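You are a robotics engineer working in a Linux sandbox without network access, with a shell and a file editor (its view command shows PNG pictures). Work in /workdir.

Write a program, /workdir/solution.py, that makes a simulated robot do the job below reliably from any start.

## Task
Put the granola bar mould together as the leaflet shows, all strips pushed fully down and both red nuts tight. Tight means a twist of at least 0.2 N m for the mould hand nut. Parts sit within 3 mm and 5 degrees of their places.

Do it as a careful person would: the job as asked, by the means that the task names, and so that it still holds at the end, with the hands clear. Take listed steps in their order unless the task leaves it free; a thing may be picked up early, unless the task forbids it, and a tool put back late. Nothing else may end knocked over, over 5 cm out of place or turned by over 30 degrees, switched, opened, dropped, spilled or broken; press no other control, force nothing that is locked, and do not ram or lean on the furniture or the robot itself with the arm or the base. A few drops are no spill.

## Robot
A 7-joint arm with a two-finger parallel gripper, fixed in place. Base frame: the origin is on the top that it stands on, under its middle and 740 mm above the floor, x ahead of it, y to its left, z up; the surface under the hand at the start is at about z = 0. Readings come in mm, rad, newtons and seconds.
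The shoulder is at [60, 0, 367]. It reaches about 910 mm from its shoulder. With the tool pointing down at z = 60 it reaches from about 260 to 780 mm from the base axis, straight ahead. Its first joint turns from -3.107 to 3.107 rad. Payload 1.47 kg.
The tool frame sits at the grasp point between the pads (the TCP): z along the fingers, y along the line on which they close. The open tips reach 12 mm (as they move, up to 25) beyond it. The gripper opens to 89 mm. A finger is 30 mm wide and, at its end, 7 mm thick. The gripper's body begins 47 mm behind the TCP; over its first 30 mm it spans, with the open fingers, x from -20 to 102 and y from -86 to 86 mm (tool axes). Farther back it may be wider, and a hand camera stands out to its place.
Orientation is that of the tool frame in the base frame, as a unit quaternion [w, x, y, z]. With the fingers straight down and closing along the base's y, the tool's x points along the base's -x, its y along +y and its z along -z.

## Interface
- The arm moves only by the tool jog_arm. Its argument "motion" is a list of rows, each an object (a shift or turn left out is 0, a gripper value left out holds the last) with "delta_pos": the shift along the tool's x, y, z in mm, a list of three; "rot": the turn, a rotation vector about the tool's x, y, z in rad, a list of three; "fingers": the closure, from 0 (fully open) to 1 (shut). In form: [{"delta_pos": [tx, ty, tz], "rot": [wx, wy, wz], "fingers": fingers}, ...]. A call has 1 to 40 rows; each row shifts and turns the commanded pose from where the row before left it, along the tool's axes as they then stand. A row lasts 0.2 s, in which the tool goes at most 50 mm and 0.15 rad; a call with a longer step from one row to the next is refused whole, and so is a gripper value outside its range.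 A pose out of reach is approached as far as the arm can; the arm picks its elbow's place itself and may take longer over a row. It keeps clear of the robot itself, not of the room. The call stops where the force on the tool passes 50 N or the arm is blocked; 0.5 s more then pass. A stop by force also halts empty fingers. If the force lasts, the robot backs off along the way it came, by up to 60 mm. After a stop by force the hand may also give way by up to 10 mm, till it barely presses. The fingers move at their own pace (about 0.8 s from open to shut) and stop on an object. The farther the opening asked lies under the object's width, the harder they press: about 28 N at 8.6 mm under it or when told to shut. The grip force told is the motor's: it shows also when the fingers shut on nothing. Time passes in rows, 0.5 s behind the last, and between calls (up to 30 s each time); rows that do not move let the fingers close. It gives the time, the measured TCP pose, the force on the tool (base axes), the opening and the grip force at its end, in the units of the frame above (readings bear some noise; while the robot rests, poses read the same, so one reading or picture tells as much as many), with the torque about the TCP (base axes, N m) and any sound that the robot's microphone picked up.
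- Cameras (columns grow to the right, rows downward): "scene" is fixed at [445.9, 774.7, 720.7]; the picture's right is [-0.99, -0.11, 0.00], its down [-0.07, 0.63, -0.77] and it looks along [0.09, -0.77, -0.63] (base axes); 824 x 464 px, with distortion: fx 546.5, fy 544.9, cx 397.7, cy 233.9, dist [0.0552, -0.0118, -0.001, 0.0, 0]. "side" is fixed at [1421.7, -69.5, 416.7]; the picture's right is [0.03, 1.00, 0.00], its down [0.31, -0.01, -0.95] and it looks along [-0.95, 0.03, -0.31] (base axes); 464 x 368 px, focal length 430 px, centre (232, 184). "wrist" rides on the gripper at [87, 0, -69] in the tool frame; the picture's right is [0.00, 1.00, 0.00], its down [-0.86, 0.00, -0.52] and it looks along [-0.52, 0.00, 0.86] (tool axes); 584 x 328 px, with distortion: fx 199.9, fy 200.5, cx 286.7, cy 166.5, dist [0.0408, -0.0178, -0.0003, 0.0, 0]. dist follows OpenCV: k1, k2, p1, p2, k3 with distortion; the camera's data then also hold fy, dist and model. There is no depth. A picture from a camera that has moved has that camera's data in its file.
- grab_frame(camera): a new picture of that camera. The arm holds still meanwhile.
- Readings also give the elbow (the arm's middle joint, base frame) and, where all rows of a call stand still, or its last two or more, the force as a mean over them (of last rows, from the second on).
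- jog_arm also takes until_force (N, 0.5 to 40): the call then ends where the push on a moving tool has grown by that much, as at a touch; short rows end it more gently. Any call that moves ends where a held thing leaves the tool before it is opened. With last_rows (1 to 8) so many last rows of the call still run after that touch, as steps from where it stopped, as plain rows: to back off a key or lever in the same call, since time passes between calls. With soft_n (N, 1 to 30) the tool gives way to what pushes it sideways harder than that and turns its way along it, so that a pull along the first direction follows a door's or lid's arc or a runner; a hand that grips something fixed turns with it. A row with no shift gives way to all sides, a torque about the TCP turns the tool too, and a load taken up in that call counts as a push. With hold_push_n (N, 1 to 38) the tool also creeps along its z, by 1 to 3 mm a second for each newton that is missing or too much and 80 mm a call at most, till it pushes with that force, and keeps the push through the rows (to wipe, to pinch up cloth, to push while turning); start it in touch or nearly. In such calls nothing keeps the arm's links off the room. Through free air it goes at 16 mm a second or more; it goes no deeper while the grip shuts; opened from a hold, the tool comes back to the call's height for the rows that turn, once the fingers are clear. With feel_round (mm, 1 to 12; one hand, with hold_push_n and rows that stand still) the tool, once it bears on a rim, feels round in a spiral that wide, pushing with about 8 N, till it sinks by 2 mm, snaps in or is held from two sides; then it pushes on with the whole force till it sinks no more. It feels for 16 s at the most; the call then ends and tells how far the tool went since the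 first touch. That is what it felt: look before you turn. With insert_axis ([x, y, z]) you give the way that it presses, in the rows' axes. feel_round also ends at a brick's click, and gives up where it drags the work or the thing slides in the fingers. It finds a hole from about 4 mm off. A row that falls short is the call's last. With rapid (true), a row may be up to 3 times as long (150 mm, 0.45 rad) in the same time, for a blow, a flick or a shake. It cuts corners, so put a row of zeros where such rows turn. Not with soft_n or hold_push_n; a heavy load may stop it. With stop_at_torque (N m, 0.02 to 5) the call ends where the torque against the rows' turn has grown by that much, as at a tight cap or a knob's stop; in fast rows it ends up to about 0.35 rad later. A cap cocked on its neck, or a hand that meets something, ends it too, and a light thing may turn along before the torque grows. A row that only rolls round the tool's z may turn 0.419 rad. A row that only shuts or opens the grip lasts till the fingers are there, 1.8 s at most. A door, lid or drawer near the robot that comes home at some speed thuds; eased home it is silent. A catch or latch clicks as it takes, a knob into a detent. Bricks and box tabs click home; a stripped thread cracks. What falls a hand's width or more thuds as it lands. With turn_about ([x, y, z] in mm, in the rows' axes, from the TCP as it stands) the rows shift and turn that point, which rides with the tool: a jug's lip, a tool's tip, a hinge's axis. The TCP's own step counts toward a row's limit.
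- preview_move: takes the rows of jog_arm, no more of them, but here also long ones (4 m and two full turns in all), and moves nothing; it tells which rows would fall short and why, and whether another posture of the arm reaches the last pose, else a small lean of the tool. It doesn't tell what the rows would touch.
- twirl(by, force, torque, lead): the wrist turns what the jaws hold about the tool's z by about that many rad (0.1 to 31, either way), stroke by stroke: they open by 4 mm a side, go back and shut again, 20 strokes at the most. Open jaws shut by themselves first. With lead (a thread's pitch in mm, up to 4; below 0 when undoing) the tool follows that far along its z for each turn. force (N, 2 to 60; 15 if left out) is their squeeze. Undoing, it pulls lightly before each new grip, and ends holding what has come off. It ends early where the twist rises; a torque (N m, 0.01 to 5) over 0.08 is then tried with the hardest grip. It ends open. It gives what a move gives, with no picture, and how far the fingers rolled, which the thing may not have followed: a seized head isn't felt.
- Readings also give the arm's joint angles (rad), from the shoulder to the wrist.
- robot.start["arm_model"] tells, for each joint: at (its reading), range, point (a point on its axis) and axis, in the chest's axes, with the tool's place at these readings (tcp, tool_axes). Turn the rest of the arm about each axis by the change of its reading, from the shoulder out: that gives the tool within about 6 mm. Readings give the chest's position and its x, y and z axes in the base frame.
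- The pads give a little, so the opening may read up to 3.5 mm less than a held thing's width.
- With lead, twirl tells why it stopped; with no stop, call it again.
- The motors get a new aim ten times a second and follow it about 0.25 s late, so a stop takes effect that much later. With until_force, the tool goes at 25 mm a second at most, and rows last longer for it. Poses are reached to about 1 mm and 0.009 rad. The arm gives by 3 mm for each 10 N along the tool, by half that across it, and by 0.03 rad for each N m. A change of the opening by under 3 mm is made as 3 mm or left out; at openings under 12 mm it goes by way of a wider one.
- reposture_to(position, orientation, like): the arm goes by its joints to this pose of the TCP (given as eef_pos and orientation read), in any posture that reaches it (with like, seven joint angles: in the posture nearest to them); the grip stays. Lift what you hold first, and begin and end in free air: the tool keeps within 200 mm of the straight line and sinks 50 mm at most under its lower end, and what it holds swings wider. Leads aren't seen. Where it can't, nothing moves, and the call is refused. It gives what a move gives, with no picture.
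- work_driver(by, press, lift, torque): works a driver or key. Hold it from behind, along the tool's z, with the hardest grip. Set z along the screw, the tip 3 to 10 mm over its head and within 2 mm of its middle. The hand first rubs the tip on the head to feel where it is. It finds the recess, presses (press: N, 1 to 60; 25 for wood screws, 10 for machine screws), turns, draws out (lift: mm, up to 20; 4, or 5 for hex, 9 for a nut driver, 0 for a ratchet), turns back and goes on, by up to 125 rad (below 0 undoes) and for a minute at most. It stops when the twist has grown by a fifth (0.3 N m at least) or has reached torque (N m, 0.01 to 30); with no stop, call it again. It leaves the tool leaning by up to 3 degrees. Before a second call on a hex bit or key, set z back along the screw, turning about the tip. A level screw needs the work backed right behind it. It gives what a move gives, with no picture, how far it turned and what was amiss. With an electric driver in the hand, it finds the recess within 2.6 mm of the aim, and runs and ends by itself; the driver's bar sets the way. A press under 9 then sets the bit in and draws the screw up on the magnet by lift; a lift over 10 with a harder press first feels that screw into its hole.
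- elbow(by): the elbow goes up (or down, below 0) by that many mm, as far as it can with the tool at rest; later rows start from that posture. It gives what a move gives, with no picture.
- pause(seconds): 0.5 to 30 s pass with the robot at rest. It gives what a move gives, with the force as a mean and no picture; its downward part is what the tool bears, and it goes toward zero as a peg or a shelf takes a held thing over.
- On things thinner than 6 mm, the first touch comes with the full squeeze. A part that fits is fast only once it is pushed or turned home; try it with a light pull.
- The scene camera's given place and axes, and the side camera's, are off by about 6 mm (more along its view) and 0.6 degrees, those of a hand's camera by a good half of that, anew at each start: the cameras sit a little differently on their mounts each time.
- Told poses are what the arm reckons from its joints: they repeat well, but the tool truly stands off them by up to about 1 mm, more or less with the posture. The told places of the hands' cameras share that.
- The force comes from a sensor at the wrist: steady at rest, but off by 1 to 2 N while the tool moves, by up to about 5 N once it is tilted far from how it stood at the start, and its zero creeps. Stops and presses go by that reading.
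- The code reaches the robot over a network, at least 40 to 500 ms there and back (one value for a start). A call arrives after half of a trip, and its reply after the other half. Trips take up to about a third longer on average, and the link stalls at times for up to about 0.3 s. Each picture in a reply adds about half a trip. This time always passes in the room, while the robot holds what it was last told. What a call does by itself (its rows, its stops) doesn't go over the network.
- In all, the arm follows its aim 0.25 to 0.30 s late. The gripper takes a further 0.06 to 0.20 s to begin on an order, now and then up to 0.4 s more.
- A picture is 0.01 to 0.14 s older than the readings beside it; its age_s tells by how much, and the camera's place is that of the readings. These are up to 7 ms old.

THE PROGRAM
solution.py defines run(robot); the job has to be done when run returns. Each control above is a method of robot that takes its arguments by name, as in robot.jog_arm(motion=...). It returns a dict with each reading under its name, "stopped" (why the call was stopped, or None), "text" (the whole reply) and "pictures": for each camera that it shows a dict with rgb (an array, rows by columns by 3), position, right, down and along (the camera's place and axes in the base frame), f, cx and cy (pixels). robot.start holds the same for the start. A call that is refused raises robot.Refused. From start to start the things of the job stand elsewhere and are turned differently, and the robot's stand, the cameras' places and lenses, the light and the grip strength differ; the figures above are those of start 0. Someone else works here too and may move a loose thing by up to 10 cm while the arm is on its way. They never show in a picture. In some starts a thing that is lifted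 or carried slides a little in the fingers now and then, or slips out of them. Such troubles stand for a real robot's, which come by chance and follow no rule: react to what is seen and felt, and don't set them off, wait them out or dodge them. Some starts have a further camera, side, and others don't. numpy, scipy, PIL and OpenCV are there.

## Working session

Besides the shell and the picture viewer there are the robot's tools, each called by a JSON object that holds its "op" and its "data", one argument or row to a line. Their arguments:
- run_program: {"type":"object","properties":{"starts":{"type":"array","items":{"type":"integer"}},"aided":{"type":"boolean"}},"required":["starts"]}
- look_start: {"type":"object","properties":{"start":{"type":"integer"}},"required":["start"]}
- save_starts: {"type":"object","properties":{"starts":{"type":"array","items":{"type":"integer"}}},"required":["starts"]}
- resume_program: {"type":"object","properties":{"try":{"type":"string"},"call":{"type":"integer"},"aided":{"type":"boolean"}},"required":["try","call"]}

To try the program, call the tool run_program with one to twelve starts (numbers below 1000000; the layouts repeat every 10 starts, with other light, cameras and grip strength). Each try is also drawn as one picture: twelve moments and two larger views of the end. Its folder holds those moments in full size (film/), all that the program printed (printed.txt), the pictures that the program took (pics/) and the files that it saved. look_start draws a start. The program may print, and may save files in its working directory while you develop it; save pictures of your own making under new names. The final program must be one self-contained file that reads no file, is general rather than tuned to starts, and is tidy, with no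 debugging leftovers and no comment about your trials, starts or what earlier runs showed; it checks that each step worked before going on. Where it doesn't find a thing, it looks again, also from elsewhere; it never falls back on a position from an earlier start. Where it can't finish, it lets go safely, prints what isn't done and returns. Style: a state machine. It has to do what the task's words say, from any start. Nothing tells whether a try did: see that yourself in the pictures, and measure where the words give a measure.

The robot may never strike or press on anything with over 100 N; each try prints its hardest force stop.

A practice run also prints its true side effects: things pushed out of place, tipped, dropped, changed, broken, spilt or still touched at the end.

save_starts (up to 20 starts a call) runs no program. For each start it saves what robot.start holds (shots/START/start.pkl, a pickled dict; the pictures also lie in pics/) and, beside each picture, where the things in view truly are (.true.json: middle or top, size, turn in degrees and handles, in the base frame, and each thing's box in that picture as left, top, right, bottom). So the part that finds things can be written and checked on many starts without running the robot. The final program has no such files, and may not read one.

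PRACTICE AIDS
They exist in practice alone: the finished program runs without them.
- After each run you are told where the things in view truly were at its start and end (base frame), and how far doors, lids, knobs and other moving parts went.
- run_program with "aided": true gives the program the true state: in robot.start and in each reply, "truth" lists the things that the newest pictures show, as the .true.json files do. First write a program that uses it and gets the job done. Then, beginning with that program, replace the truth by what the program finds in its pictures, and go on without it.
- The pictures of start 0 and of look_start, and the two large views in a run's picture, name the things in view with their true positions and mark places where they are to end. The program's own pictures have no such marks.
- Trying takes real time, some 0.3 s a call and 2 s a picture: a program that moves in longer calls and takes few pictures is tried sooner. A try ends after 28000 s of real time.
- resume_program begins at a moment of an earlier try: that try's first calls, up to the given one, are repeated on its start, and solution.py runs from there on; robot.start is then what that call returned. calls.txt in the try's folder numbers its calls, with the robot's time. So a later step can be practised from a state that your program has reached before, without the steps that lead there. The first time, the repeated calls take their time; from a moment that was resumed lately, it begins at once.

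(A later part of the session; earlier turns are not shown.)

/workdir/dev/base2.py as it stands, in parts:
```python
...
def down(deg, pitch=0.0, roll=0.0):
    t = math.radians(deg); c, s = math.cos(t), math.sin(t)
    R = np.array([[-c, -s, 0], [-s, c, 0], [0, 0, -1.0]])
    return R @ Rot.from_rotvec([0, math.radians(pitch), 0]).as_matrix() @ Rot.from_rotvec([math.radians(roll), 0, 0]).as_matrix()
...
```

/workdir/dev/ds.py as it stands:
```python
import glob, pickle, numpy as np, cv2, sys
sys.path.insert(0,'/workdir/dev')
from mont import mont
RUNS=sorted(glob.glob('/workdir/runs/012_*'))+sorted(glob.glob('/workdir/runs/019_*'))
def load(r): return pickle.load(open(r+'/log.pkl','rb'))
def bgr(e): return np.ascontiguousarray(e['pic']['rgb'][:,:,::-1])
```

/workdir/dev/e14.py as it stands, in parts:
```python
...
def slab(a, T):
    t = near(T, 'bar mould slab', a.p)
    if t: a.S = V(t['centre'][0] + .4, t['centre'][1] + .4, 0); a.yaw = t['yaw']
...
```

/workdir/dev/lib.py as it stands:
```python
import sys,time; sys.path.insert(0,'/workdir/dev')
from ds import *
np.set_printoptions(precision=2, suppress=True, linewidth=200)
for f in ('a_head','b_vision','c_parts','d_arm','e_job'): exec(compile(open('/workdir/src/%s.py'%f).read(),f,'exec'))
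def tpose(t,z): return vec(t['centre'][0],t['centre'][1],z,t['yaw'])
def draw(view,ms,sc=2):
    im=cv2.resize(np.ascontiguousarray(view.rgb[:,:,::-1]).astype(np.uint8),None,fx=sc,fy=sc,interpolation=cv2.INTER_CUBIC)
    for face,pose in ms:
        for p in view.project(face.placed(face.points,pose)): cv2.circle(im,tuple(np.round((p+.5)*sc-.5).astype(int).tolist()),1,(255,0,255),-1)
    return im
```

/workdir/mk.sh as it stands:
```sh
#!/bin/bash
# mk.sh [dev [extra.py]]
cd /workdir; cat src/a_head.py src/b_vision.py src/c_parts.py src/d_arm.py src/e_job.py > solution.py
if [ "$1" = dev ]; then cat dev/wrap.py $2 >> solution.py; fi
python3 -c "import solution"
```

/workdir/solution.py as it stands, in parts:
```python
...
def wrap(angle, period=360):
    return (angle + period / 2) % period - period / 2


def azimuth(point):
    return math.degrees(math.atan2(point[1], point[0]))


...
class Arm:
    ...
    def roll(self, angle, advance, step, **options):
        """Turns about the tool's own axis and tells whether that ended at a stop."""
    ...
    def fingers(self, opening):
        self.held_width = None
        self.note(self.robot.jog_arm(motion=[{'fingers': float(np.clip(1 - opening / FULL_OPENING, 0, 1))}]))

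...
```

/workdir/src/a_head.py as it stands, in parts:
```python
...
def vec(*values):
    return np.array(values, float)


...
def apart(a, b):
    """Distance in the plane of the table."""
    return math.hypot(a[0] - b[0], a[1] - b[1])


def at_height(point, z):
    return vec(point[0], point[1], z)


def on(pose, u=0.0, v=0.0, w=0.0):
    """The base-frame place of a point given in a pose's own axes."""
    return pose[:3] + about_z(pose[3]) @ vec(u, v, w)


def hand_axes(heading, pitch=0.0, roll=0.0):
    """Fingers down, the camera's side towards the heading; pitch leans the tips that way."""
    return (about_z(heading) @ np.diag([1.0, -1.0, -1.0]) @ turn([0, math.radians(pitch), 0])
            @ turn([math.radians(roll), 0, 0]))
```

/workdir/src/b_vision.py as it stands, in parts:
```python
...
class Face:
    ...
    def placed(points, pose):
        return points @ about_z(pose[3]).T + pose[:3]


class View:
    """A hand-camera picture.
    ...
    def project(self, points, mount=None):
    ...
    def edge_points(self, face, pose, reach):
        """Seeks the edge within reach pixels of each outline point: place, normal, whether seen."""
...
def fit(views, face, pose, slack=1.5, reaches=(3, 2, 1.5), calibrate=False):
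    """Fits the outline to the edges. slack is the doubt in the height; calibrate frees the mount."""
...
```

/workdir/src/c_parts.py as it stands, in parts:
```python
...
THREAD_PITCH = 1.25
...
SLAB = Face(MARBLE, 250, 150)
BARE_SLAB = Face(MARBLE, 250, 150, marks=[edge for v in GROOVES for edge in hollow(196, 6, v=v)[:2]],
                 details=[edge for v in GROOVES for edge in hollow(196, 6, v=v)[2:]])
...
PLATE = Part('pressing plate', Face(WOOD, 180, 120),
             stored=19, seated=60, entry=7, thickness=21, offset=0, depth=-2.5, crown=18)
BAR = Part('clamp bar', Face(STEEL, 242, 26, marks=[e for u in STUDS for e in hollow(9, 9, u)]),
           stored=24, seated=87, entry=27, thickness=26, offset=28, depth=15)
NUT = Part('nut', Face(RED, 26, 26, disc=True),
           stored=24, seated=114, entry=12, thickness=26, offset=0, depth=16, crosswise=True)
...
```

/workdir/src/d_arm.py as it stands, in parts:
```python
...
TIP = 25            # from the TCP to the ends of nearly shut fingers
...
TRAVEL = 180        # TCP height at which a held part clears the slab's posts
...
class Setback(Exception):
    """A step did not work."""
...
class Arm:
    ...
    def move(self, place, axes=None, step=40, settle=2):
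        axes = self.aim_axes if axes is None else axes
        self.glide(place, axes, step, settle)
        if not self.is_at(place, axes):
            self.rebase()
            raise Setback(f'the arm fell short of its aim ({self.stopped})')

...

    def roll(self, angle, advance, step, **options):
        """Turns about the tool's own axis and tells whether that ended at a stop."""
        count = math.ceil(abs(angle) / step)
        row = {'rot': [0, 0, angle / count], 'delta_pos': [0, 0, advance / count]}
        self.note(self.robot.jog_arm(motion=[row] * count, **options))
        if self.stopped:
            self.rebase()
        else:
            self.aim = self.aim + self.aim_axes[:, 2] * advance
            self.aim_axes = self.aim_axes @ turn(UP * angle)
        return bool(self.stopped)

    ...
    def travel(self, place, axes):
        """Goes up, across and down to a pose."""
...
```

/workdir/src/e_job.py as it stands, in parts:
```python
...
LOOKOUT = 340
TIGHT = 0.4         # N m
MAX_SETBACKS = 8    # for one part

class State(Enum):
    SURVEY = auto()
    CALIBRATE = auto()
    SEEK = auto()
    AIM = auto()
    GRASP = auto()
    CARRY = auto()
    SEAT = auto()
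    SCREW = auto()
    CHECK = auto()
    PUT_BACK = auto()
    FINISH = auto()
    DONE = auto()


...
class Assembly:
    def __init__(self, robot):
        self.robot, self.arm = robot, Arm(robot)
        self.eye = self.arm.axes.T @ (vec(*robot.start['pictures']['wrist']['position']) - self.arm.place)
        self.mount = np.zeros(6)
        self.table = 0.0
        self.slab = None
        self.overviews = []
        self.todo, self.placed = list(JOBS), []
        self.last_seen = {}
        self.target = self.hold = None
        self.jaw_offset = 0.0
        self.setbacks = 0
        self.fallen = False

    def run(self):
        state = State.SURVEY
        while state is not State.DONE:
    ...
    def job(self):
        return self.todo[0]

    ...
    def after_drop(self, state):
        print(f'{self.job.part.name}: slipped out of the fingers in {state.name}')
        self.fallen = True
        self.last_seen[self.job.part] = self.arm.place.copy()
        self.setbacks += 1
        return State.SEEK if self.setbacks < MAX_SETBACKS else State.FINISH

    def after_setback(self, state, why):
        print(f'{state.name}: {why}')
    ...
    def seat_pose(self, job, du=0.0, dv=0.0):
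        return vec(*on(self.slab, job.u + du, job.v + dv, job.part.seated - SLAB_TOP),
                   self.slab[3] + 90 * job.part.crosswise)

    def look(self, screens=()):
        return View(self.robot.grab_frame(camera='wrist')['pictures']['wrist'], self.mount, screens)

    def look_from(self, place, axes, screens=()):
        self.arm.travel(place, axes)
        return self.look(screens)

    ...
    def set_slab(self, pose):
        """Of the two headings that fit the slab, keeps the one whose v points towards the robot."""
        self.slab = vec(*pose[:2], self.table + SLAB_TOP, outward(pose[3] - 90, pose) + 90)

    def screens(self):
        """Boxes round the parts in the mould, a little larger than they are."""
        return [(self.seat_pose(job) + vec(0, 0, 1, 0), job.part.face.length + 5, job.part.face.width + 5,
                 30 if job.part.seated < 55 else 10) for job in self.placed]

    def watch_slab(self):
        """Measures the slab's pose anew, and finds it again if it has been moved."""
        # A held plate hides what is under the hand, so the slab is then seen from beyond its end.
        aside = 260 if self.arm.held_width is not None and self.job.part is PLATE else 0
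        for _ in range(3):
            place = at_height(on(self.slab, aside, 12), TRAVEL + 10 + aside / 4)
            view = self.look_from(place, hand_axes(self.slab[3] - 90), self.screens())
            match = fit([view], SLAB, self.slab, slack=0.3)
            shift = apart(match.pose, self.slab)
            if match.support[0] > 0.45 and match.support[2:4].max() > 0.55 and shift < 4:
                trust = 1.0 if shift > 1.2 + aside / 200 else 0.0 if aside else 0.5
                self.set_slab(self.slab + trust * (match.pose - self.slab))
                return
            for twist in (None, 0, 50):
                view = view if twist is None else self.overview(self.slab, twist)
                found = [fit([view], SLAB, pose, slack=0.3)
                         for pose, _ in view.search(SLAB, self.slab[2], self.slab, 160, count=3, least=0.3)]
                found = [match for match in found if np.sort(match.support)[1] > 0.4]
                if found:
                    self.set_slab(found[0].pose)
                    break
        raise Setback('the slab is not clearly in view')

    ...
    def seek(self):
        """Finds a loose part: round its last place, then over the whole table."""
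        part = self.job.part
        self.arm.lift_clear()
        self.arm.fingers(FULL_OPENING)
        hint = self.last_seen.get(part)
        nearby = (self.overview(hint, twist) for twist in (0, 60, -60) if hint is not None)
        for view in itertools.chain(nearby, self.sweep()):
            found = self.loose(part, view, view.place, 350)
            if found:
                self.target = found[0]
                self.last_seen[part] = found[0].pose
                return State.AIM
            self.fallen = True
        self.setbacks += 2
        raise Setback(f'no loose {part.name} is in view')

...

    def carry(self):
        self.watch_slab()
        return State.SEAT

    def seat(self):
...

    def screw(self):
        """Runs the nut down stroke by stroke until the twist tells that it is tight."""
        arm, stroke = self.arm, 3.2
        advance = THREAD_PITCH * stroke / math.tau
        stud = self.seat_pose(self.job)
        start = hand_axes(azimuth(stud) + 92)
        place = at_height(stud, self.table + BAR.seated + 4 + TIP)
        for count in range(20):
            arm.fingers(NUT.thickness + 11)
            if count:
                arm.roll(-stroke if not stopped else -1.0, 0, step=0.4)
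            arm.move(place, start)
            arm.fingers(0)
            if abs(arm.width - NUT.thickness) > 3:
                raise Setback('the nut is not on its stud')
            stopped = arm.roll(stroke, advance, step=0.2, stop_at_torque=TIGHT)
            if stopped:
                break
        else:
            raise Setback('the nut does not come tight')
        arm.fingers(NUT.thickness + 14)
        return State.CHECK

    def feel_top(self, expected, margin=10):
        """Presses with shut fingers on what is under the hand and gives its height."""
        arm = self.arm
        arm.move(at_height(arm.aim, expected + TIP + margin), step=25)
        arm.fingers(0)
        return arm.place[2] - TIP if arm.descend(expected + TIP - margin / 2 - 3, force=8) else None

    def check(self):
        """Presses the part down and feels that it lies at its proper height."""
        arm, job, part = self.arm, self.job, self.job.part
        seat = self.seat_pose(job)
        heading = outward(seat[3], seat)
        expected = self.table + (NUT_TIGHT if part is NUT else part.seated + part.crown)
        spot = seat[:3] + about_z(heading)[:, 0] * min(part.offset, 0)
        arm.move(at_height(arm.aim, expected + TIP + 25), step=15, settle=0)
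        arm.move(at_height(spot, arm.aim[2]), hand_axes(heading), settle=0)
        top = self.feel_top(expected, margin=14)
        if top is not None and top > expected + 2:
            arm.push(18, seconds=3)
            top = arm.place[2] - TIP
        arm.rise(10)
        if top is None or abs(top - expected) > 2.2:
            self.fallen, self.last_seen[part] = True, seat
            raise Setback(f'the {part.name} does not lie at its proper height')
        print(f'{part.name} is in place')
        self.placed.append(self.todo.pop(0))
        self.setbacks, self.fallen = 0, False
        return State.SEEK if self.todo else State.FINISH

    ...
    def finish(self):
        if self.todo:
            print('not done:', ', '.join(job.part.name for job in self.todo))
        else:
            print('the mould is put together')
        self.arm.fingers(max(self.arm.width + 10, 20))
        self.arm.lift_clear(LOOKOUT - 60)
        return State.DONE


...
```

View /workdir/v/a.png

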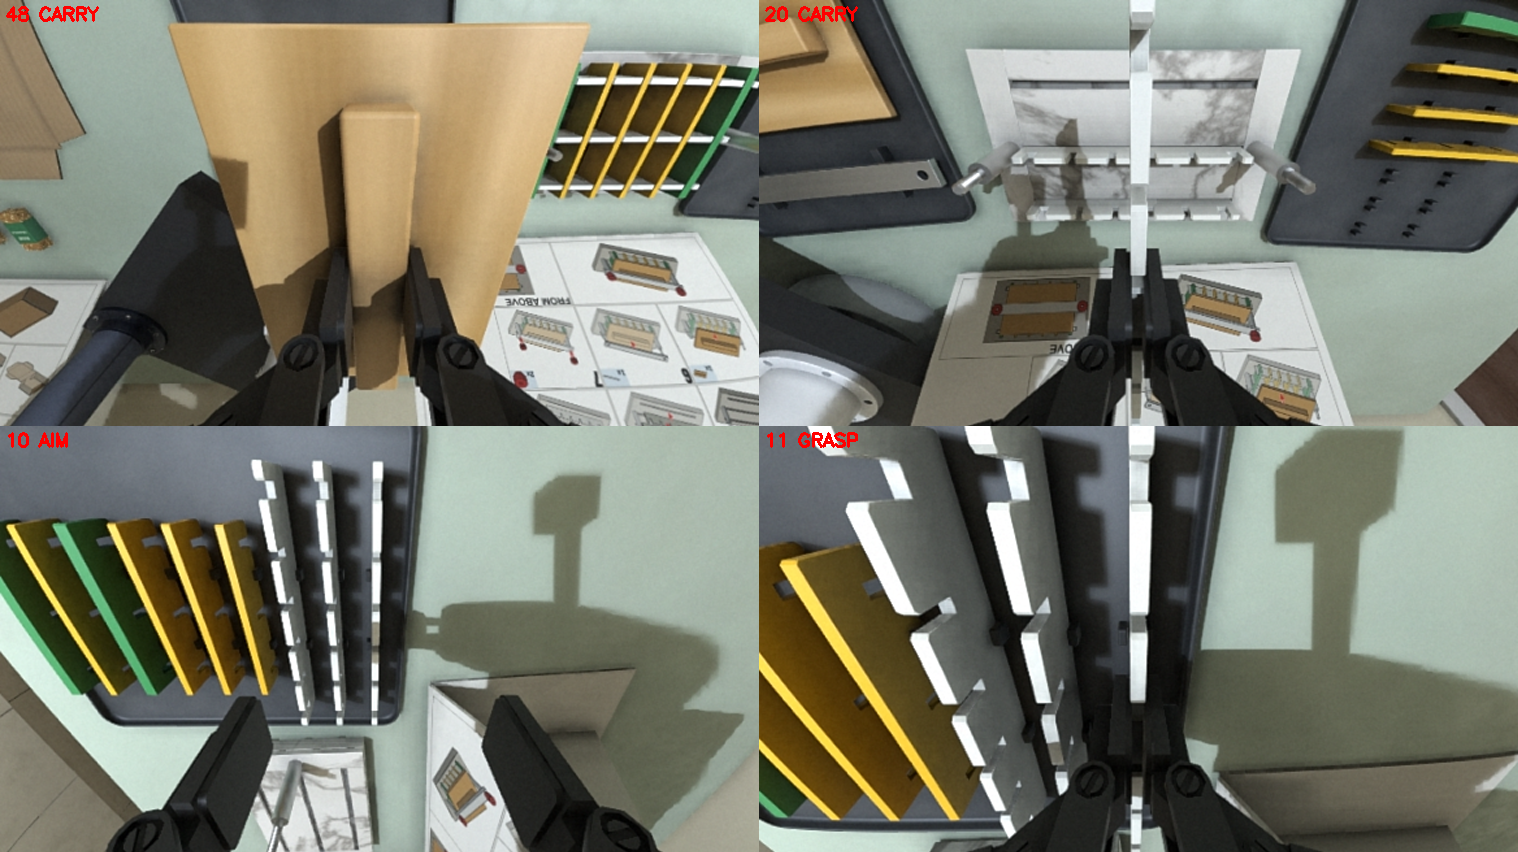

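```bash
cd /workdir/dev && cat > t6.py <<'E'
from lib import *
L=load('/workdir/runs/020_start20'); p0=vec(462.63,-73.72,21.2,135.1)
for i in (12,16,20,24):
    e=L[i]; v=View(e['pic'],e['mount'])
    out=[fit([v],f,p0,slack=.3).pose for f in (SLAB,BARE_SLAB)]
    edge,n,seen=v.edge_points(SLAB,p0,3); d=((edge-v.project(SLAB.placed(SLAB.points,p0)))*n).sum(1)
    print(i,e['tag'],*out,[np.median(d[seen&(SLAB.sides==k)]).round(2) for k in range(4)], d[SLAB.sides==1][[0,1,2,3,4,-5,-4,-3,-2,-1]])
E
python3 t6.py; sed -n 95,112p ../runs/020_start20/out.txt | cut -c1-170
```

```text
12 CARRY [462.44 -73.99  21.02 135.1 ] [462.53 -73.91  20.82 135.12] [np.float64(-0.61), np.float64(-0.07), np.float64(-0.2), np.float64(-0.39)] [ 0.01 -0.09  0.07 -0.31 -0.14  0.07  0.12  0.1   0.14 -0.08]
16 CARRY [462.73 -74.23  21.1  135.13] [462.82 -74.18  20.98 135.17] [np.float64(-0.66), np.float64(-0.65), np.float64(0.09), np.float64(-0.62)] [-0.04 -0.3  -0.18 -0.91 -0.66 -0.77 -0.91  0.13  0.29  0.16]
20 CARRY [462.86 -75.21  21.14 135.14] [462.92 -75.17  21.13 135.15] [np.float64(-1.39), np.float64(-0.12), np.float64(0.83), np.float64(-1.25)] [ 0.6   0.01  0.01 -0.41 -0.12 -0.44  0.84  0.85  0.43  0.29]
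24 CARRY [462.59 -73.98  21.09 135.08] [463.03 -73.71  21.75 135.08] [np.float64(-0.42), np.float64(-0.79), np.float64(-0.05), np.float64(-0.34)] [ 0.04 -0.15 -0.37 -1.17 -0.91 -1.22 -1.52  0.45  0.36 -0.03]
  fit watch_slab [462.61 -74.31  20.97 135.12] [0.94 0.1  0.87 0.66] 
STATE SEAT long rail call 76 (array([462.57, -74.09,  21.1 , 135.11]), 'table -0.9 jaw 0.41')
   77 14  [453.8, -84.2, 179.2] F [-0.2, 0.0, -0.2] Tz 0.0 w 4.9 t 135.3  
   78 23 {'until_force': 8} [453.8, -84.8, 78.4] F [0.0, -0.2, -0.2] Tz 0.0 w 4.9 t 140.5  
   79 19 {'until_force': 8} [454.2, -84.9, 58.5] F [-0.2, 0.3, 1.9] Tz 0.04 w 4.9 t 144.4 stopped in row 17: the force on the tool changed by as much as was asked; t 
   80 1  [454.4, -84.7, 62.4] F [-0.1, 0.0, -0.2] Tz 0.01 w 4.9 t 145.2  
   81 3  [463.2, -73.1, 62.0] F [0.0, 0.0, -0.3] Tz 0.01 w 4.9 t 146.4  
   82 10 {'until_force': 5} [463.0, -73.5, 52.6] F [-0.4, 0.0, 1.0] Tz 0.01 w 4.9 t 149.0 stopped in row 10: the force on the tool changed by as much as was asked; t 
   83 1  [462.9, -73.5, 52.5] F [-0.2, 0.1, 0.1] Tz 0.01 w 18.9 t 150.0  
STATE CHECK long rail call 83 
   84 4  [462.7, -73.8, 101.0] F [-0.4, 0.2, 0.4] Tz 0.01 w 18.9 t 151.5  
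   85 1  [462.6, -74.8, 101.1] F [0.1, 0.0, -0.2] Tz 0.0 w 18.9 t 152.2  
   86 3  [462.6, -74.3, 89.9] F [0.0, 0.3, -0.1] Tz 0.01 w 18.9 t 153.4  
   87 1  [462.6, -74.3, 89.8] F [0.0, 0.2, 0.1] Tz 0.01 w 0.0 t 154.6  
   88 16 {'until_force': 8} [463.4, -74.8, 75.8] F [-0.1, -0.1, 0.8] Tz 0.01 w 0.0 t 157.6 stopped in row 12: the force on the tool changed by as much as was asked; t 
   89 1  [462.6, -74.6, 86.3] F [-0.3, -0.1, -0.2] Tz 0.0 w 0.0 t 158.4  
long rail is in place
STATE SEEK long rail call 89 
```

```bash
cd /workdir && python3 - <<'E'
s=open('src/e_job.py').read()
old=s[s.index("        # A held plate hides what is under the hand, so the slab is then seen"):s.index("            for twist in (None, 0, 50):")]
new='''        for _ in range(3):
            place = at_height(on(self.slab, 0, 12), TRAVEL + 10)
            view = self.look_from(place, hand_axes(self.slab[3] - 90), self.screens())
            match = fit([view], SLAB, self.slab, slack=0.3)
            shift = apart(match.pose, self.slab)
            if match.support[0] > 0.45 and match.support[2:4].max() > 0.5 and shift < 4:
                self.set_slab(match.pose if shift > 1 else (match.pose + self.slab) / 2)
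                return
'''
s=s.replace(old,new)
s=s.replace('''    def carry(self):
        self.watch_slab()
''','''    def carry(self):
        if self.job.part is not PLATE:
            self.watch_slab()
''')
s=s.replace('''        hint = self.last_seen.get(part)
''','''        if part is PLATE:       # once held, it hides the slab
            self.watch_slab()
        hint = self.last_seen.get(part)
''')
s=s.replace('''        self.eye = self.arm.axes.T @ (vec(*robot.start['pictures']['wrist']['position']) - self.arm.place)
''','''        self.eye = None     # the camera's place in the tool's axes
''')
s=s.replace('''        return View(self.robot.grab_frame(camera='wrist')['pictures']['wrist'], self.mount, screens)
''','''        view = View(self.robot.grab_frame(camera='wrist')['pictures']['wrist'], self.mount, screens)
        self.eye = (view.place - self.arm.place) @ self.arm.axes
        return view
''')
open('src/e_job.py','w').write(s)
E
./mk.sh dev
```

```text
(no output)
```

{"op": "run_program", "data": {
  "starts": [21,27]
}}

```text
start 21: the program ran to its end; ended at 982 s after 561 calls; force stops 0; side effects: none; picture: runs/021_start21/film.png
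truly, at the start (base frame, mm): end wall middle [796.0, -198.0, 19.0], turned 130.0 degrees; bar divider middle [772.0, -218.0, 19.0], turned 130.0 degrees; end wall middle [748.0, -237.0, 19.0], turned 130.0 degrees; bar divider middle [724.0, -257.0, 19.0], turned 130.0 degrees; bar divider middle [700.0, -277.0, 19.0], turned 130.0 degrees; bar divider middle [676.0, -297.0, 19.0], turned 130.0 degrees; long rail middle [652.0, -316.0, 22.0], turned 130.0 degrees; long rail middle [628.0, -336.0, 22.0], turned 130.0 degrees; long rail middle [605.0, -356.0, 22.0], turned 130.0 degrees; pressing plate middle [301.0, 189.0, 21.0], turned 138.0 degrees; clamp bar middle [216.0, 118.0, 20.0], turned 138.0 degrees; mould hand nut middle [400.0, 231.0, 14.0], turned 138.0 degrees; mould hand nut middle [334.0, 292.0, 14.0], turned 138.0 degrees; bar mould slab middle [463.0, -74.0, 53.0], turned 135.0 degrees; bar mould fittings tray middle [277.0, 184.0, 8.0], turned 138.0 degrees
truly, at the end (base frame, mm): end wall middle [522.0, -133.0, 37.0], turned -135.0 degrees; bar divider middle [498.0, -109.0, 37.0], turned -135.0 degrees; end wall middle [403.0, -15.0, 37.0], turned -135.0 degrees; bar divider middle [474.0, -86.0, 37.0], turned -135.0 degrees; bar divider middle [451.0, -62.0, 37.0], turned -135.0 degrees; bar divider middle [428.0, -39.0, 37.0], turned -135.0 degrees; long rail middle [463.0, -74.0, 34.0], turned 135.0 degrees; long rail middle [426.0, -111.0, 34.0], turned 135.0 degrees; long rail middle [500.0, -37.0, 34.0], turned 135.0 degrees; pressing plate middle [463.0, -75.0, 62.0], turned 135.0 degrees; clamp bar middle [463.0, -75.0, 83.0], turned 135.0 degrees; mould hand nut middle [540.0, -151.0, 97.0], turned 123.0 degrees; mould hand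 nut middle [386.0, 3.0, 97.0], turned 138.0 degrees; bar mould slab middle [463.0, -74.0, 53.0], turned 135.0 degrees; bar mould leaflet middle [295.0, -279.0, 133.0], turned 134.0 degrees; bar mould parts tray middle [700.0, -277.0, 7.0], turned 130.0 degrees
the mould is put together

start 27: the program ran to its end; ended at 1034 s after 575 calls; force stops 0; side effects: none; picture: runs/021_start27/film.png
truly, at the start (base frame, mm): end wall middle [774.0, -162.0, 19.0], turned 135.0 degrees; bar divider middle [752.0, -184.0, 19.0], turned 135.0 degrees; end wall middle [730.0, -206.0, 19.0], turned 135.0 degrees; bar divider middle [708.0, -228.0, 19.0], turned 135.0 degrees; bar divider middle [686.0, -250.0, 19.0], turned 135.0 degrees; bar divider middle [664.0, -272.0, 19.0], turned 135.0 degrees; long rail middle [642.0, -294.0, 22.0], turned 135.0 degrees; long rail middle [621.0, -316.0, 22.0], turned 135.0 degrees; long rail middle [599.0, -338.0, 22.0], turned 135.0 degrees; pressing plate middle [279.0, 180.0, 21.0], turned 140.0 degrees; clamp bar middle [197.0, 105.0, 20.0], turned 140.0 degrees; mould hand nut middle [376.0, 226.0, 14.0], turned 140.0 degrees; mould hand nut middle [307.0, 284.0, 14.0], turned 140.0 degrees; bar mould slab middle [463.0, -74.0, 53.0], turned 135.0 degrees; bar mould leaflet middle [267.0, -240.0, 133.0], turned 133.0 degrees; bar mould parts tray middle [686.0, -250.0, 7.0], turned 135.0 degrees
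truly, at the end (base frame, mm): end wall middle [403.0, -15.0, 37.0], turned -135.0 degrees; bar divider middle [451.0, -62.0, 37.0], turned -135.0 degrees; end wall middle [522.0, -133.0, 37.0], turned -135.0 degrees; bar divider middle [474.0, -86.0, 37.0], turned -135.0 degrees; bar divider middle [427.0, -39.0, 37.0], turned -135.0 degrees; bar divider middle [497.0, -109.0, 37.0], turned -135.0 degrees; long rail middle [499.0, -37.0, 34.0], turned 135.0 degrees; long rail middle [462.0, -74.0, 34.0], turned 135.0 degrees; long rail middle [426.0, -111.0, 34.0], turned 135.0 degrees; pressing plate middle [462.0, -74.0, 62.0], turned 135.0 degrees; clamp bar middle [463.0, -74.0, 83.0], turned 135.0 degrees; mould hand nut middle [540.0, -151.0, 97.0], turned 129.0 degrees; mould hand nut middle [385.0, 3.0, 97.0], turned 133.0 degrees; bar mould slab middle [463.0, -74.0, 53.0], turned 135.0 degrees; bar mould parts tray middle [687.0, -249.0, 7.0], turned 135.0 degrees; bar mould leaflet middle [267.0, -240.0, 133.0], turned 133.0 degrees
divider: slipped out of the fingers in GRASP
the mould is put together
```

```bash
cd /workdir; cp solution.py dev/sol_v1.py; for r in runs/021_start21 runs/021_start27; do grep -B1 -A3 "torque grew" $r/out.txt | cut -c1-140; grep "STATE S[CE][RA].* nut" $r/out.txt | cut -c1-120; done; grep -c . runs/021_start21/calls.txt; grep -A12 "STATE SCREW" runs/021_start21/out.txt | head -14 | cut -c1-130
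```

```text
   461 1  [385.6, 2.7, 117.6] F [-1.6, 0.6, 0.5] Tz 0.01 w 26.6 t 795.2  
   462 16 {'stop_at_torque': 0.4} [385.9, 1.8, 117.4] F [-1.1, 0.7, 0.8] Tz -0.26 w 25.6 t 799.4 stopped in row 16: the torque grew by the a
   463 1  [385.9, 1.8, 117.4] F [0.4, 0.6, 0.6] Tz 0.0 w 40.0 t 800.6  
STATE CHECK nut call 463 
   464 3  [385.5, 1.9, 156.3] F [0.7, 0.8, 0.5] Tz 0.0 w 40.0 t 801.8  
--
   551 1  [540.2, -150.7, 117.9] F [0.6, 3.1, 0.8] Tz 0.0 w 26.6 t 962.2  
   552 16 {'stop_at_torque': 0.4} [540.0, -151.2, 117.5] F [0.4, 2.4, 0.6] Tz -0.23 w 25.6 t 966.0 stopped in row 16: the torque grew by the
   553 1  [540.0, -151.2, 117.5] F [0.8, 0.7, 0.5] Tz 0.0 w 40.0 t 967.2  
STATE CHECK nut call 553 
   554 3  [540.4, -150.7, 156.7] F [1.1, 0.7, 0.4] Tz 0.01 w 40.0 t 968.4  
STATE SEAT nut call 397 (array([463.12, -74.32,  21.1 , 135.09]), 'table -0.9 jaw 0.17')
STATE SCREW nut call 403 
STATE SEAT nut call 487 (array([462.95, -74.42,  21.1 , 135.17]), 'table -0.9 jaw 0.17')
STATE SCREW nut call 493 
   475 1  [384.8, 3.4, 118.1] F [-3.0, 1.7, 1.0] Tz 0.0 w 26.7 t 844.2  
   476 16 {'stop_at_torque': 0.4} [384.5, 1.8, 117.7] F [-0.8, -0.2, 1.2] Tz -0.29 w 25.7 t 848.6 stopped in row 16: the torque grew by the 
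   477 1  [384.6, 1.8, 117.7] F [-0.5, 0.9, 0.1] Tz -0.01 w 40.0 t 849.9  
STATE CHECK nut call 477 
   478 3  [384.5, 1.8, 156.0] F [-0.5, 1.2, -0.6] Tz -0.01 w 40.0 t 851.1  
--
   565 1  [539.1, -150.7, 118.2] F [-1.5, 0.6, 0.8] Tz -0.01 w 26.7 t 1013.5  
   566 16 {'stop_at_torque': 0.4} [539.5, -149.5, 118.1] F [-0.9, 0.4, 0.3] Tz -0.38 w 25.7 t 1017.4 stopped in row 15: the torque grew by t
   567 1  [539.6, -149.5, 118.1] F [0.4, 0.5, -0.6] Tz 0.0 w 40.0 t 1018.4  
STATE CHECK nut call 567 
   568 3  [539.5, -149.8, 155.8] F [0.1, 0.6, -0.3] Tz -0.01 w 40.0 t 1019.9  
STATE SEAT nut call 411 (array([462.35, -73.48,  21.2 , 135.2 ]), 'table -0.8 jaw -0.21')
STATE SCREW nut call 417 
STATE SEAT nut call 501 (array([462.23, -73.56,  21.2 , 135.28]), 'table -0.8 jaw -0.21')
STATE SCREW nut call 507 
561
STATE SCREW nut call 403 
   404 1  [385.3, 2.6, 122.3] F [0.3, 0.4, 0.5] Tz 0.0 w 36.7 t 680.6  
   405 8  [386.5, 2.7, 115.4] F [0.6, 0.6, 0.6] Tz 0.01 w 36.7 t 682.8  
   406 1  [385.7, 2.5, 115.1] F [-1.9, 0.6, 0.7] Tz 0.01 w 26.6 t 684.0  
   407 16 {'stop_at_torque': 0.4} [385.9, 2.4, 114.3] F [-3.4, 0.7, 0.5] Tz 0.04 w 26.6 t 688.0  
   408 1  [386.1, 2.4, 115.6] F [0.4, 0.5, 0.4] Tz 0.02 w 37.4 t 689.1  
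   409 8  [385.9, 2.6, 115.2] F [0.5, 0.3, 0.5] Tz 0.01 w 37.1 t 691.3  
   410 3  [386.1, 2.6, 115.2] F [0.6, 0.3, 0.5] Tz 0.01 w 37.1 t 692.5  
   411 1  [385.6, 2.6, 116.1] F [-1.1, 0.3, 0.9] Tz 0.01 w 26.6 t 693.7  
   412 16 {'stop_at_torque': 0.4} [385.5, 2.7, 115.5] F [-3.7, 0.6, 1.9] Tz 0.04 w 26.6 t 697.5  
   413 1  [386.2, 2.4, 115.9] F [0.6, 0.3, 0.3] Tz 0.01 w 37.4 t 698.5  
   414 8  [386.3, 2.5, 115.6] F [0.6, 0.6, 0.7] Tz 0.01 w 37.4 t 700.8  
   415 3  [385.9, 2.8, 116.5] F [0.3, 0.7, 0.4] Tz 0.01 w 37.4 t 702.0  
--
```

View /workdir/runs/021_start27/film.png

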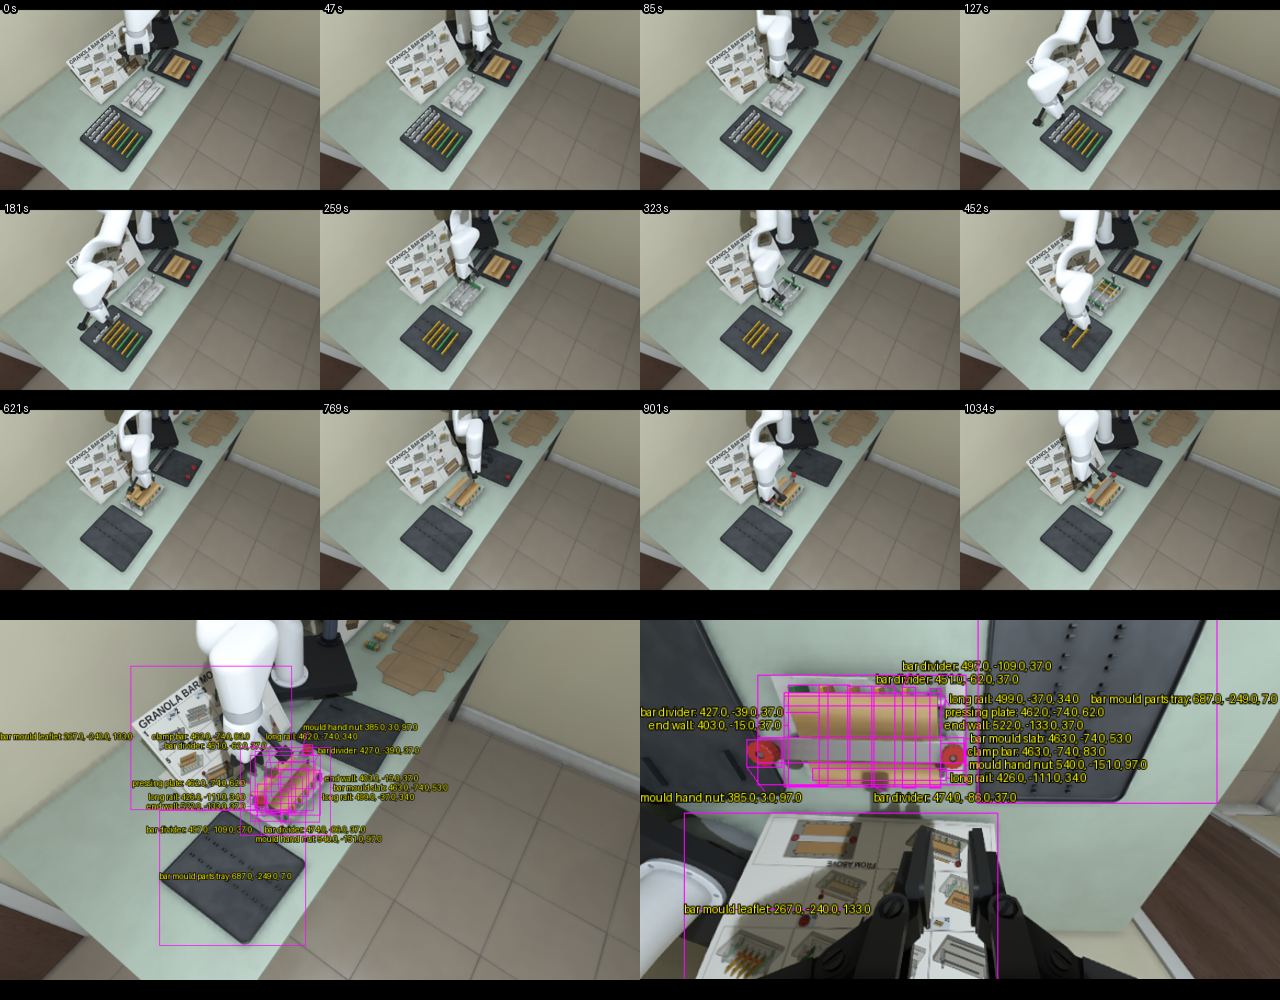

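```bash
cd /workdir && cat > dev/x1.py <<'E'
def dev_main(job):
    a = job.arm; r = job.robot
    def yaw():
        T = r.grab_frame(camera='wrist').get('truth') or []
        return [(t['name'][-4:], t['centre'], t['yaw']) for t in T if 'nut' in t['name'] or 'slab' in t['name']]
    h0 = azimuth(a.axes[:, 0])
    def st(tag): print('R', tag, '%.1f' % wrap(h0 - azimuth(a.axes[:, 0])), a.reply['torque'][2], a.width, (a.stopped or '')[:20])
    a.roll(2.4, .5, step=.2); st('pre'); print('R', yaw())
    for i in range(16):
        a.roll(0.06, 0, step=.06); st('on')
        if i % 4 == 3: print('R', yaw())
        if abs(a.reply['torque'][2]) > .6: break
    a.fingers(37); a.roll(-1.0, 0, step=.3); a.fingers(0); st('regrip'); print('R', yaw())
    for i in range(10):
        a.roll(-0.03, 0, step=.03); st('off')
    print('R', yaw())
E
./mk.sh dev dev/x1.py; sed -i 's/L\[-12:\]/L[-45:]/' solution.py
```

```text
(no output)
```

{"op": "resume_program", "data": {
  "try": "021_start27",
  "call": 565,
  "aided": true
}}

```text
start 27: the program ran to its end; ended at 1047 s after 37 calls; force stops 0; side effects: mould nut0 is still touched; picture: runs/022_start27/film.png
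truly, at the start (base frame, mm): end wall middle [774.0, -162.0, 19.0], turned 135.0 degrees; bar divider middle [752.0, -184.0, 19.0], turned 135.0 degrees; end wall middle [730.0, -206.0, 19.0], turned 135.0 degrees; bar divider middle [708.0, -228.0, 19.0], turned 135.0 degrees; bar divider middle [686.0, -250.0, 19.0], turned 135.0 degrees; bar divider middle [664.0, -272.0, 19.0], turned 135.0 degrees; long rail middle [642.0, -294.0, 22.0], turned 135.0 degrees; long rail middle [621.0, -316.0, 22.0], turned 135.0 degrees; long rail middle [599.0, -338.0, 22.0], turned 135.0 degrees; pressing plate middle [279.0, 180.0, 21.0], turned 140.0 degrees; clamp bar middle [197.0, 105.0, 20.0], turned 140.0 degrees; mould hand nut middle [376.0, 226.0, 14.0], turned 140.0 degrees; mould hand nut middle [307.0, 284.0, 14.0], turned 140.0 degrees; bar mould slab middle [463.0, -74.0, 53.0], turned 135.0 degrees; bar mould leaflet middle [267.0, -240.0, 133.0], turned 133.0 degrees; bar mould parts tray middle [686.0, -250.0, 7.0], turned 135.0 degrees
truly, at the end (base frame, mm): end wall middle [403.0, -15.0, 37.0], turned -135.0 degrees; bar divider middle [450.0, -62.0, 37.0], turned -135.0 degrees; end wall middle [522.0, -133.0, 37.0], turned -135.0 degrees; bar divider middle [474.0, -86.0, 37.0], turned -135.0 degrees; bar divider middle [427.0, -39.0, 37.0], turned -135.0 degrees; bar divider middle [497.0, -109.0, 37.0], turned -135.0 degrees; long rail middle [499.0, -37.0, 34.0], turned 135.0 degrees; long rail middle [462.0, -74.0, 34.0], turned 135.0 degrees; long rail middle [426.0, -111.0, 34.0], turned 135.0 degrees; pressing plate middle [462.0, -74.0, 62.0], turned 135.0 degrees; clamp bar middle [463.0, -74.0, 83.0], turned 135.0 degrees; mould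 hand nut middle [540.0, -151.0, 97.0], turned 134.0 degrees; mould hand nut middle [385.0, 3.0, 97.0], turned 133.0 degrees; bar mould slab middle [463.0, -74.0, 53.0], turned 135.0 degrees; bar mould parts tray middle [687.0, -249.0, 7.0], turned 135.0 degrees; bar mould leaflet middle [267.0, -240.0, 133.0], turned 133.0 degrees
R pre 137.5 0.07 26.7
R [(' nut', [540.0, -151.0, 97.0], 142.0), (' nut', [385.0, 3.0, 97.0], 133.0), ('slab', [463.0, -74.0, 53.0], 135.0)]
R on 141.0 0.11 26.7
R on 144.4 0.09 26.5
R on 147.6 0.07 25.9
R on 151.1 0.16 25.9
R [(' nut', [540.0, -151.0, 97.0], 139.0), (' nut', [385.0, 3.0, 97.0], 133.0), ('slab', [463.0, -74.0, 53.0], 135.0)]
R on 154.6 0.26 25.9
R on 157.6 0.28 25.7
R on 161.0 0.39 25.7
R on 164.3 0.45 25.7
R [(' nut', [540.0, -151.0, 97.0], 129.0), (' nut', [385.0, 3.0, 97.0], 133.0), ('slab', [463.0, -74.0, 53.0], 135.0)]
R on 167.4 0.46 25.7
R on 171.1 0.45 25.9
R on 174.5 0.5 25.9
R on 178.0 0.4 26.5
R [(' nut', [540.0, -151.0, 97.0], 122.0), (' nut', [385.0, 3.0, 97.0], 133.0), ('slab', [463.0, -74.0, 53.0], 135.0)]
R on -178.3 0.38 26.7
R on -174.6 0.28 26.7
R on -171.2 0.22 26.7
R on -168.0 0.21 26.7
R [(' nut', [540.0, -151.0, 97.0], 121.0), (' nut', [385.0, 3.0, 97.0], 133.0), ('slab', [463.0, -74.0, 53.0], 135.0)]
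R regrip 135.5 0.07 25.7
R [(' nut', [540.0, -151.0, 97.0], 121.0), (' nut', [385.0, 3.0, 97.0], 133.0), ('slab', [463.0, -74.0, 53.0], 135.0)]
R off 134.2 -0.41 25.7
R off 133.1 -0.49 25.9
R off 131.1 -0.46 25.9
R off 129.5 -0.43 25.9
R off 127.4 -0.43 25.9
R off 125.6 -0.38 25.9
R off 123.8 -0.24 25.9
R off 122.2 -0.17 25.9
R off 120.3 -0.16 25.9
R off 118.8 -0.28 25.9
R [(' nut', [540.0, -151.0, 97.0], 134.0), (' nut', [385.0, 3.0, 97.0], 133.0), ('slab', [463.0, -74.0, 53.0], 135.0)]
```

```bash
cd /workdir && python3 - <<'E'
s=open('src/e_job.py').read()
old=s[s.index("    def screw(self):"):s.index("    def feel_top(self")]
new='''    def grip_nut(self, stud):
        """Takes a new grip on the nut with the wrist wound back, and gives the twist's zero."""
        arm, heading = self.arm, azimuth(stud) + 92
        arm.fingers(NUT.thickness + 11)
        arm.roll(-math.radians(wrap(heading - azimuth(arm.aim_axes[:, 0]) - 90) + 90), step=0.4)
        arm.move(at_height(stud, self.table + BAR.seated + 4 + TIP), hand_axes(heading), step=12)
        zero = arm.reply['torque'][2]
        arm.fingers(0)
        if abs(arm.width - NUT.thickness) > 3:
            arm.fingers(NUT.thickness + 14)
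            raise Setback('the nut is not on its stud')
        return zero

    def tighten(self, stud):
        """Turns the nut in small steps, after which the hand does not spring back and undo it."""
        arm, zero, twist = self.arm, self.grip_nut(stud), 0.0
        for _ in range(20):
            arm.roll(0.06, step=0.06)
            twist = max(twist, arm.reply['torque'][2] - zero)
            if twist > FIRM_TWIST:
                break
        arm.fingers(NUT.thickness + 14)
        print(f'nut turned with {twist:.2f} N m')
        return twist > LEAST_TWIST

    def run_down(self, stud):
        for _ in range(20):
            self.grip_nut(stud)
            stopped = self.arm.roll(STROKE, step=0.3, lead=THREAD_PITCH, stop_at_torque=0.25)
            if stopped and self.tighten(stud):
                return
        self.arm.fingers(NUT.thickness + 14)
        raise Setback('the nut does not come tight')

    def screw(self):
        self.run_down(self.seat_pose(self.job))
        return State.CHECK

    def retighten(self):
        """Goes over the first nut again, now that the second has drawn the bar down."""
        self.watch_slab()
        stud = self.seat_pose(self.placed[-2])
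        self.arm.travel(at_height(stud, TRAVEL), hand_axes(azimuth(stud)))
        if not self.tighten(stud):
            self.run_down(stud)
        self.tight = True
        return State.FINISH

'''
s=s.replace(old,new)
s=s.replace("TIGHT = 0.4         # N m\n","STROKE = 3.2        # rad\nFIRM_TWIST = 0.4    # N m; the pads slip on the nut at little more than this\nLEAST_TWIST = 0.28  # N m\n")
s=s.replace("    CHECK = auto()\n","    CHECK = auto()\n    RETIGHTEN = auto()\n")
s=s.replace("return State.SEEK if self.todo else State.FINISH","return State.SEEK if self.todo else State.RETIGHTEN")
s=s.replace("        self.fallen = False\n\n    def run","        self.fallen = False\n        self.tight = False\n\n    def run")
s=s.replace("""        return State.SEEK

    # ---- looking""","""        return State.SEEK if self.todo else State.RETIGHTEN

    # ---- looking""")
s=s.replace("""        else:
            print('the mould is put together')""","""        elif not self.tight:
            print('not done: the last check that both nuts are tight')
        else:
            print('the mould is put together')""")
s=s.replace("self.job.part is not PLATE:\n            self.watch_slab()","self.job.part is not PLATE:\n            self.watch_slab()")
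open('src/e_job.py','w').write(s)
s=open('src/d_arm.py').read()
s=s.replace('''    def roll(self, angle, advance, step, **options):
        """Turns about the tool's own axis and tells whether that ended at a stop."""
        count = math.ceil(abs(angle) / step)
''','''    def roll(self, angle, step, lead=0.0, **options):
        """Turns about the tool's axis, following a thread's lead; tells whether that met a stop."""
        count, advance = max(1, math.ceil(abs(angle) / step)), lead * angle / math.tau
''')
open('src/d_arm.py','w').write(s)
E
./mk.sh dev
```

```text
(no output)
```

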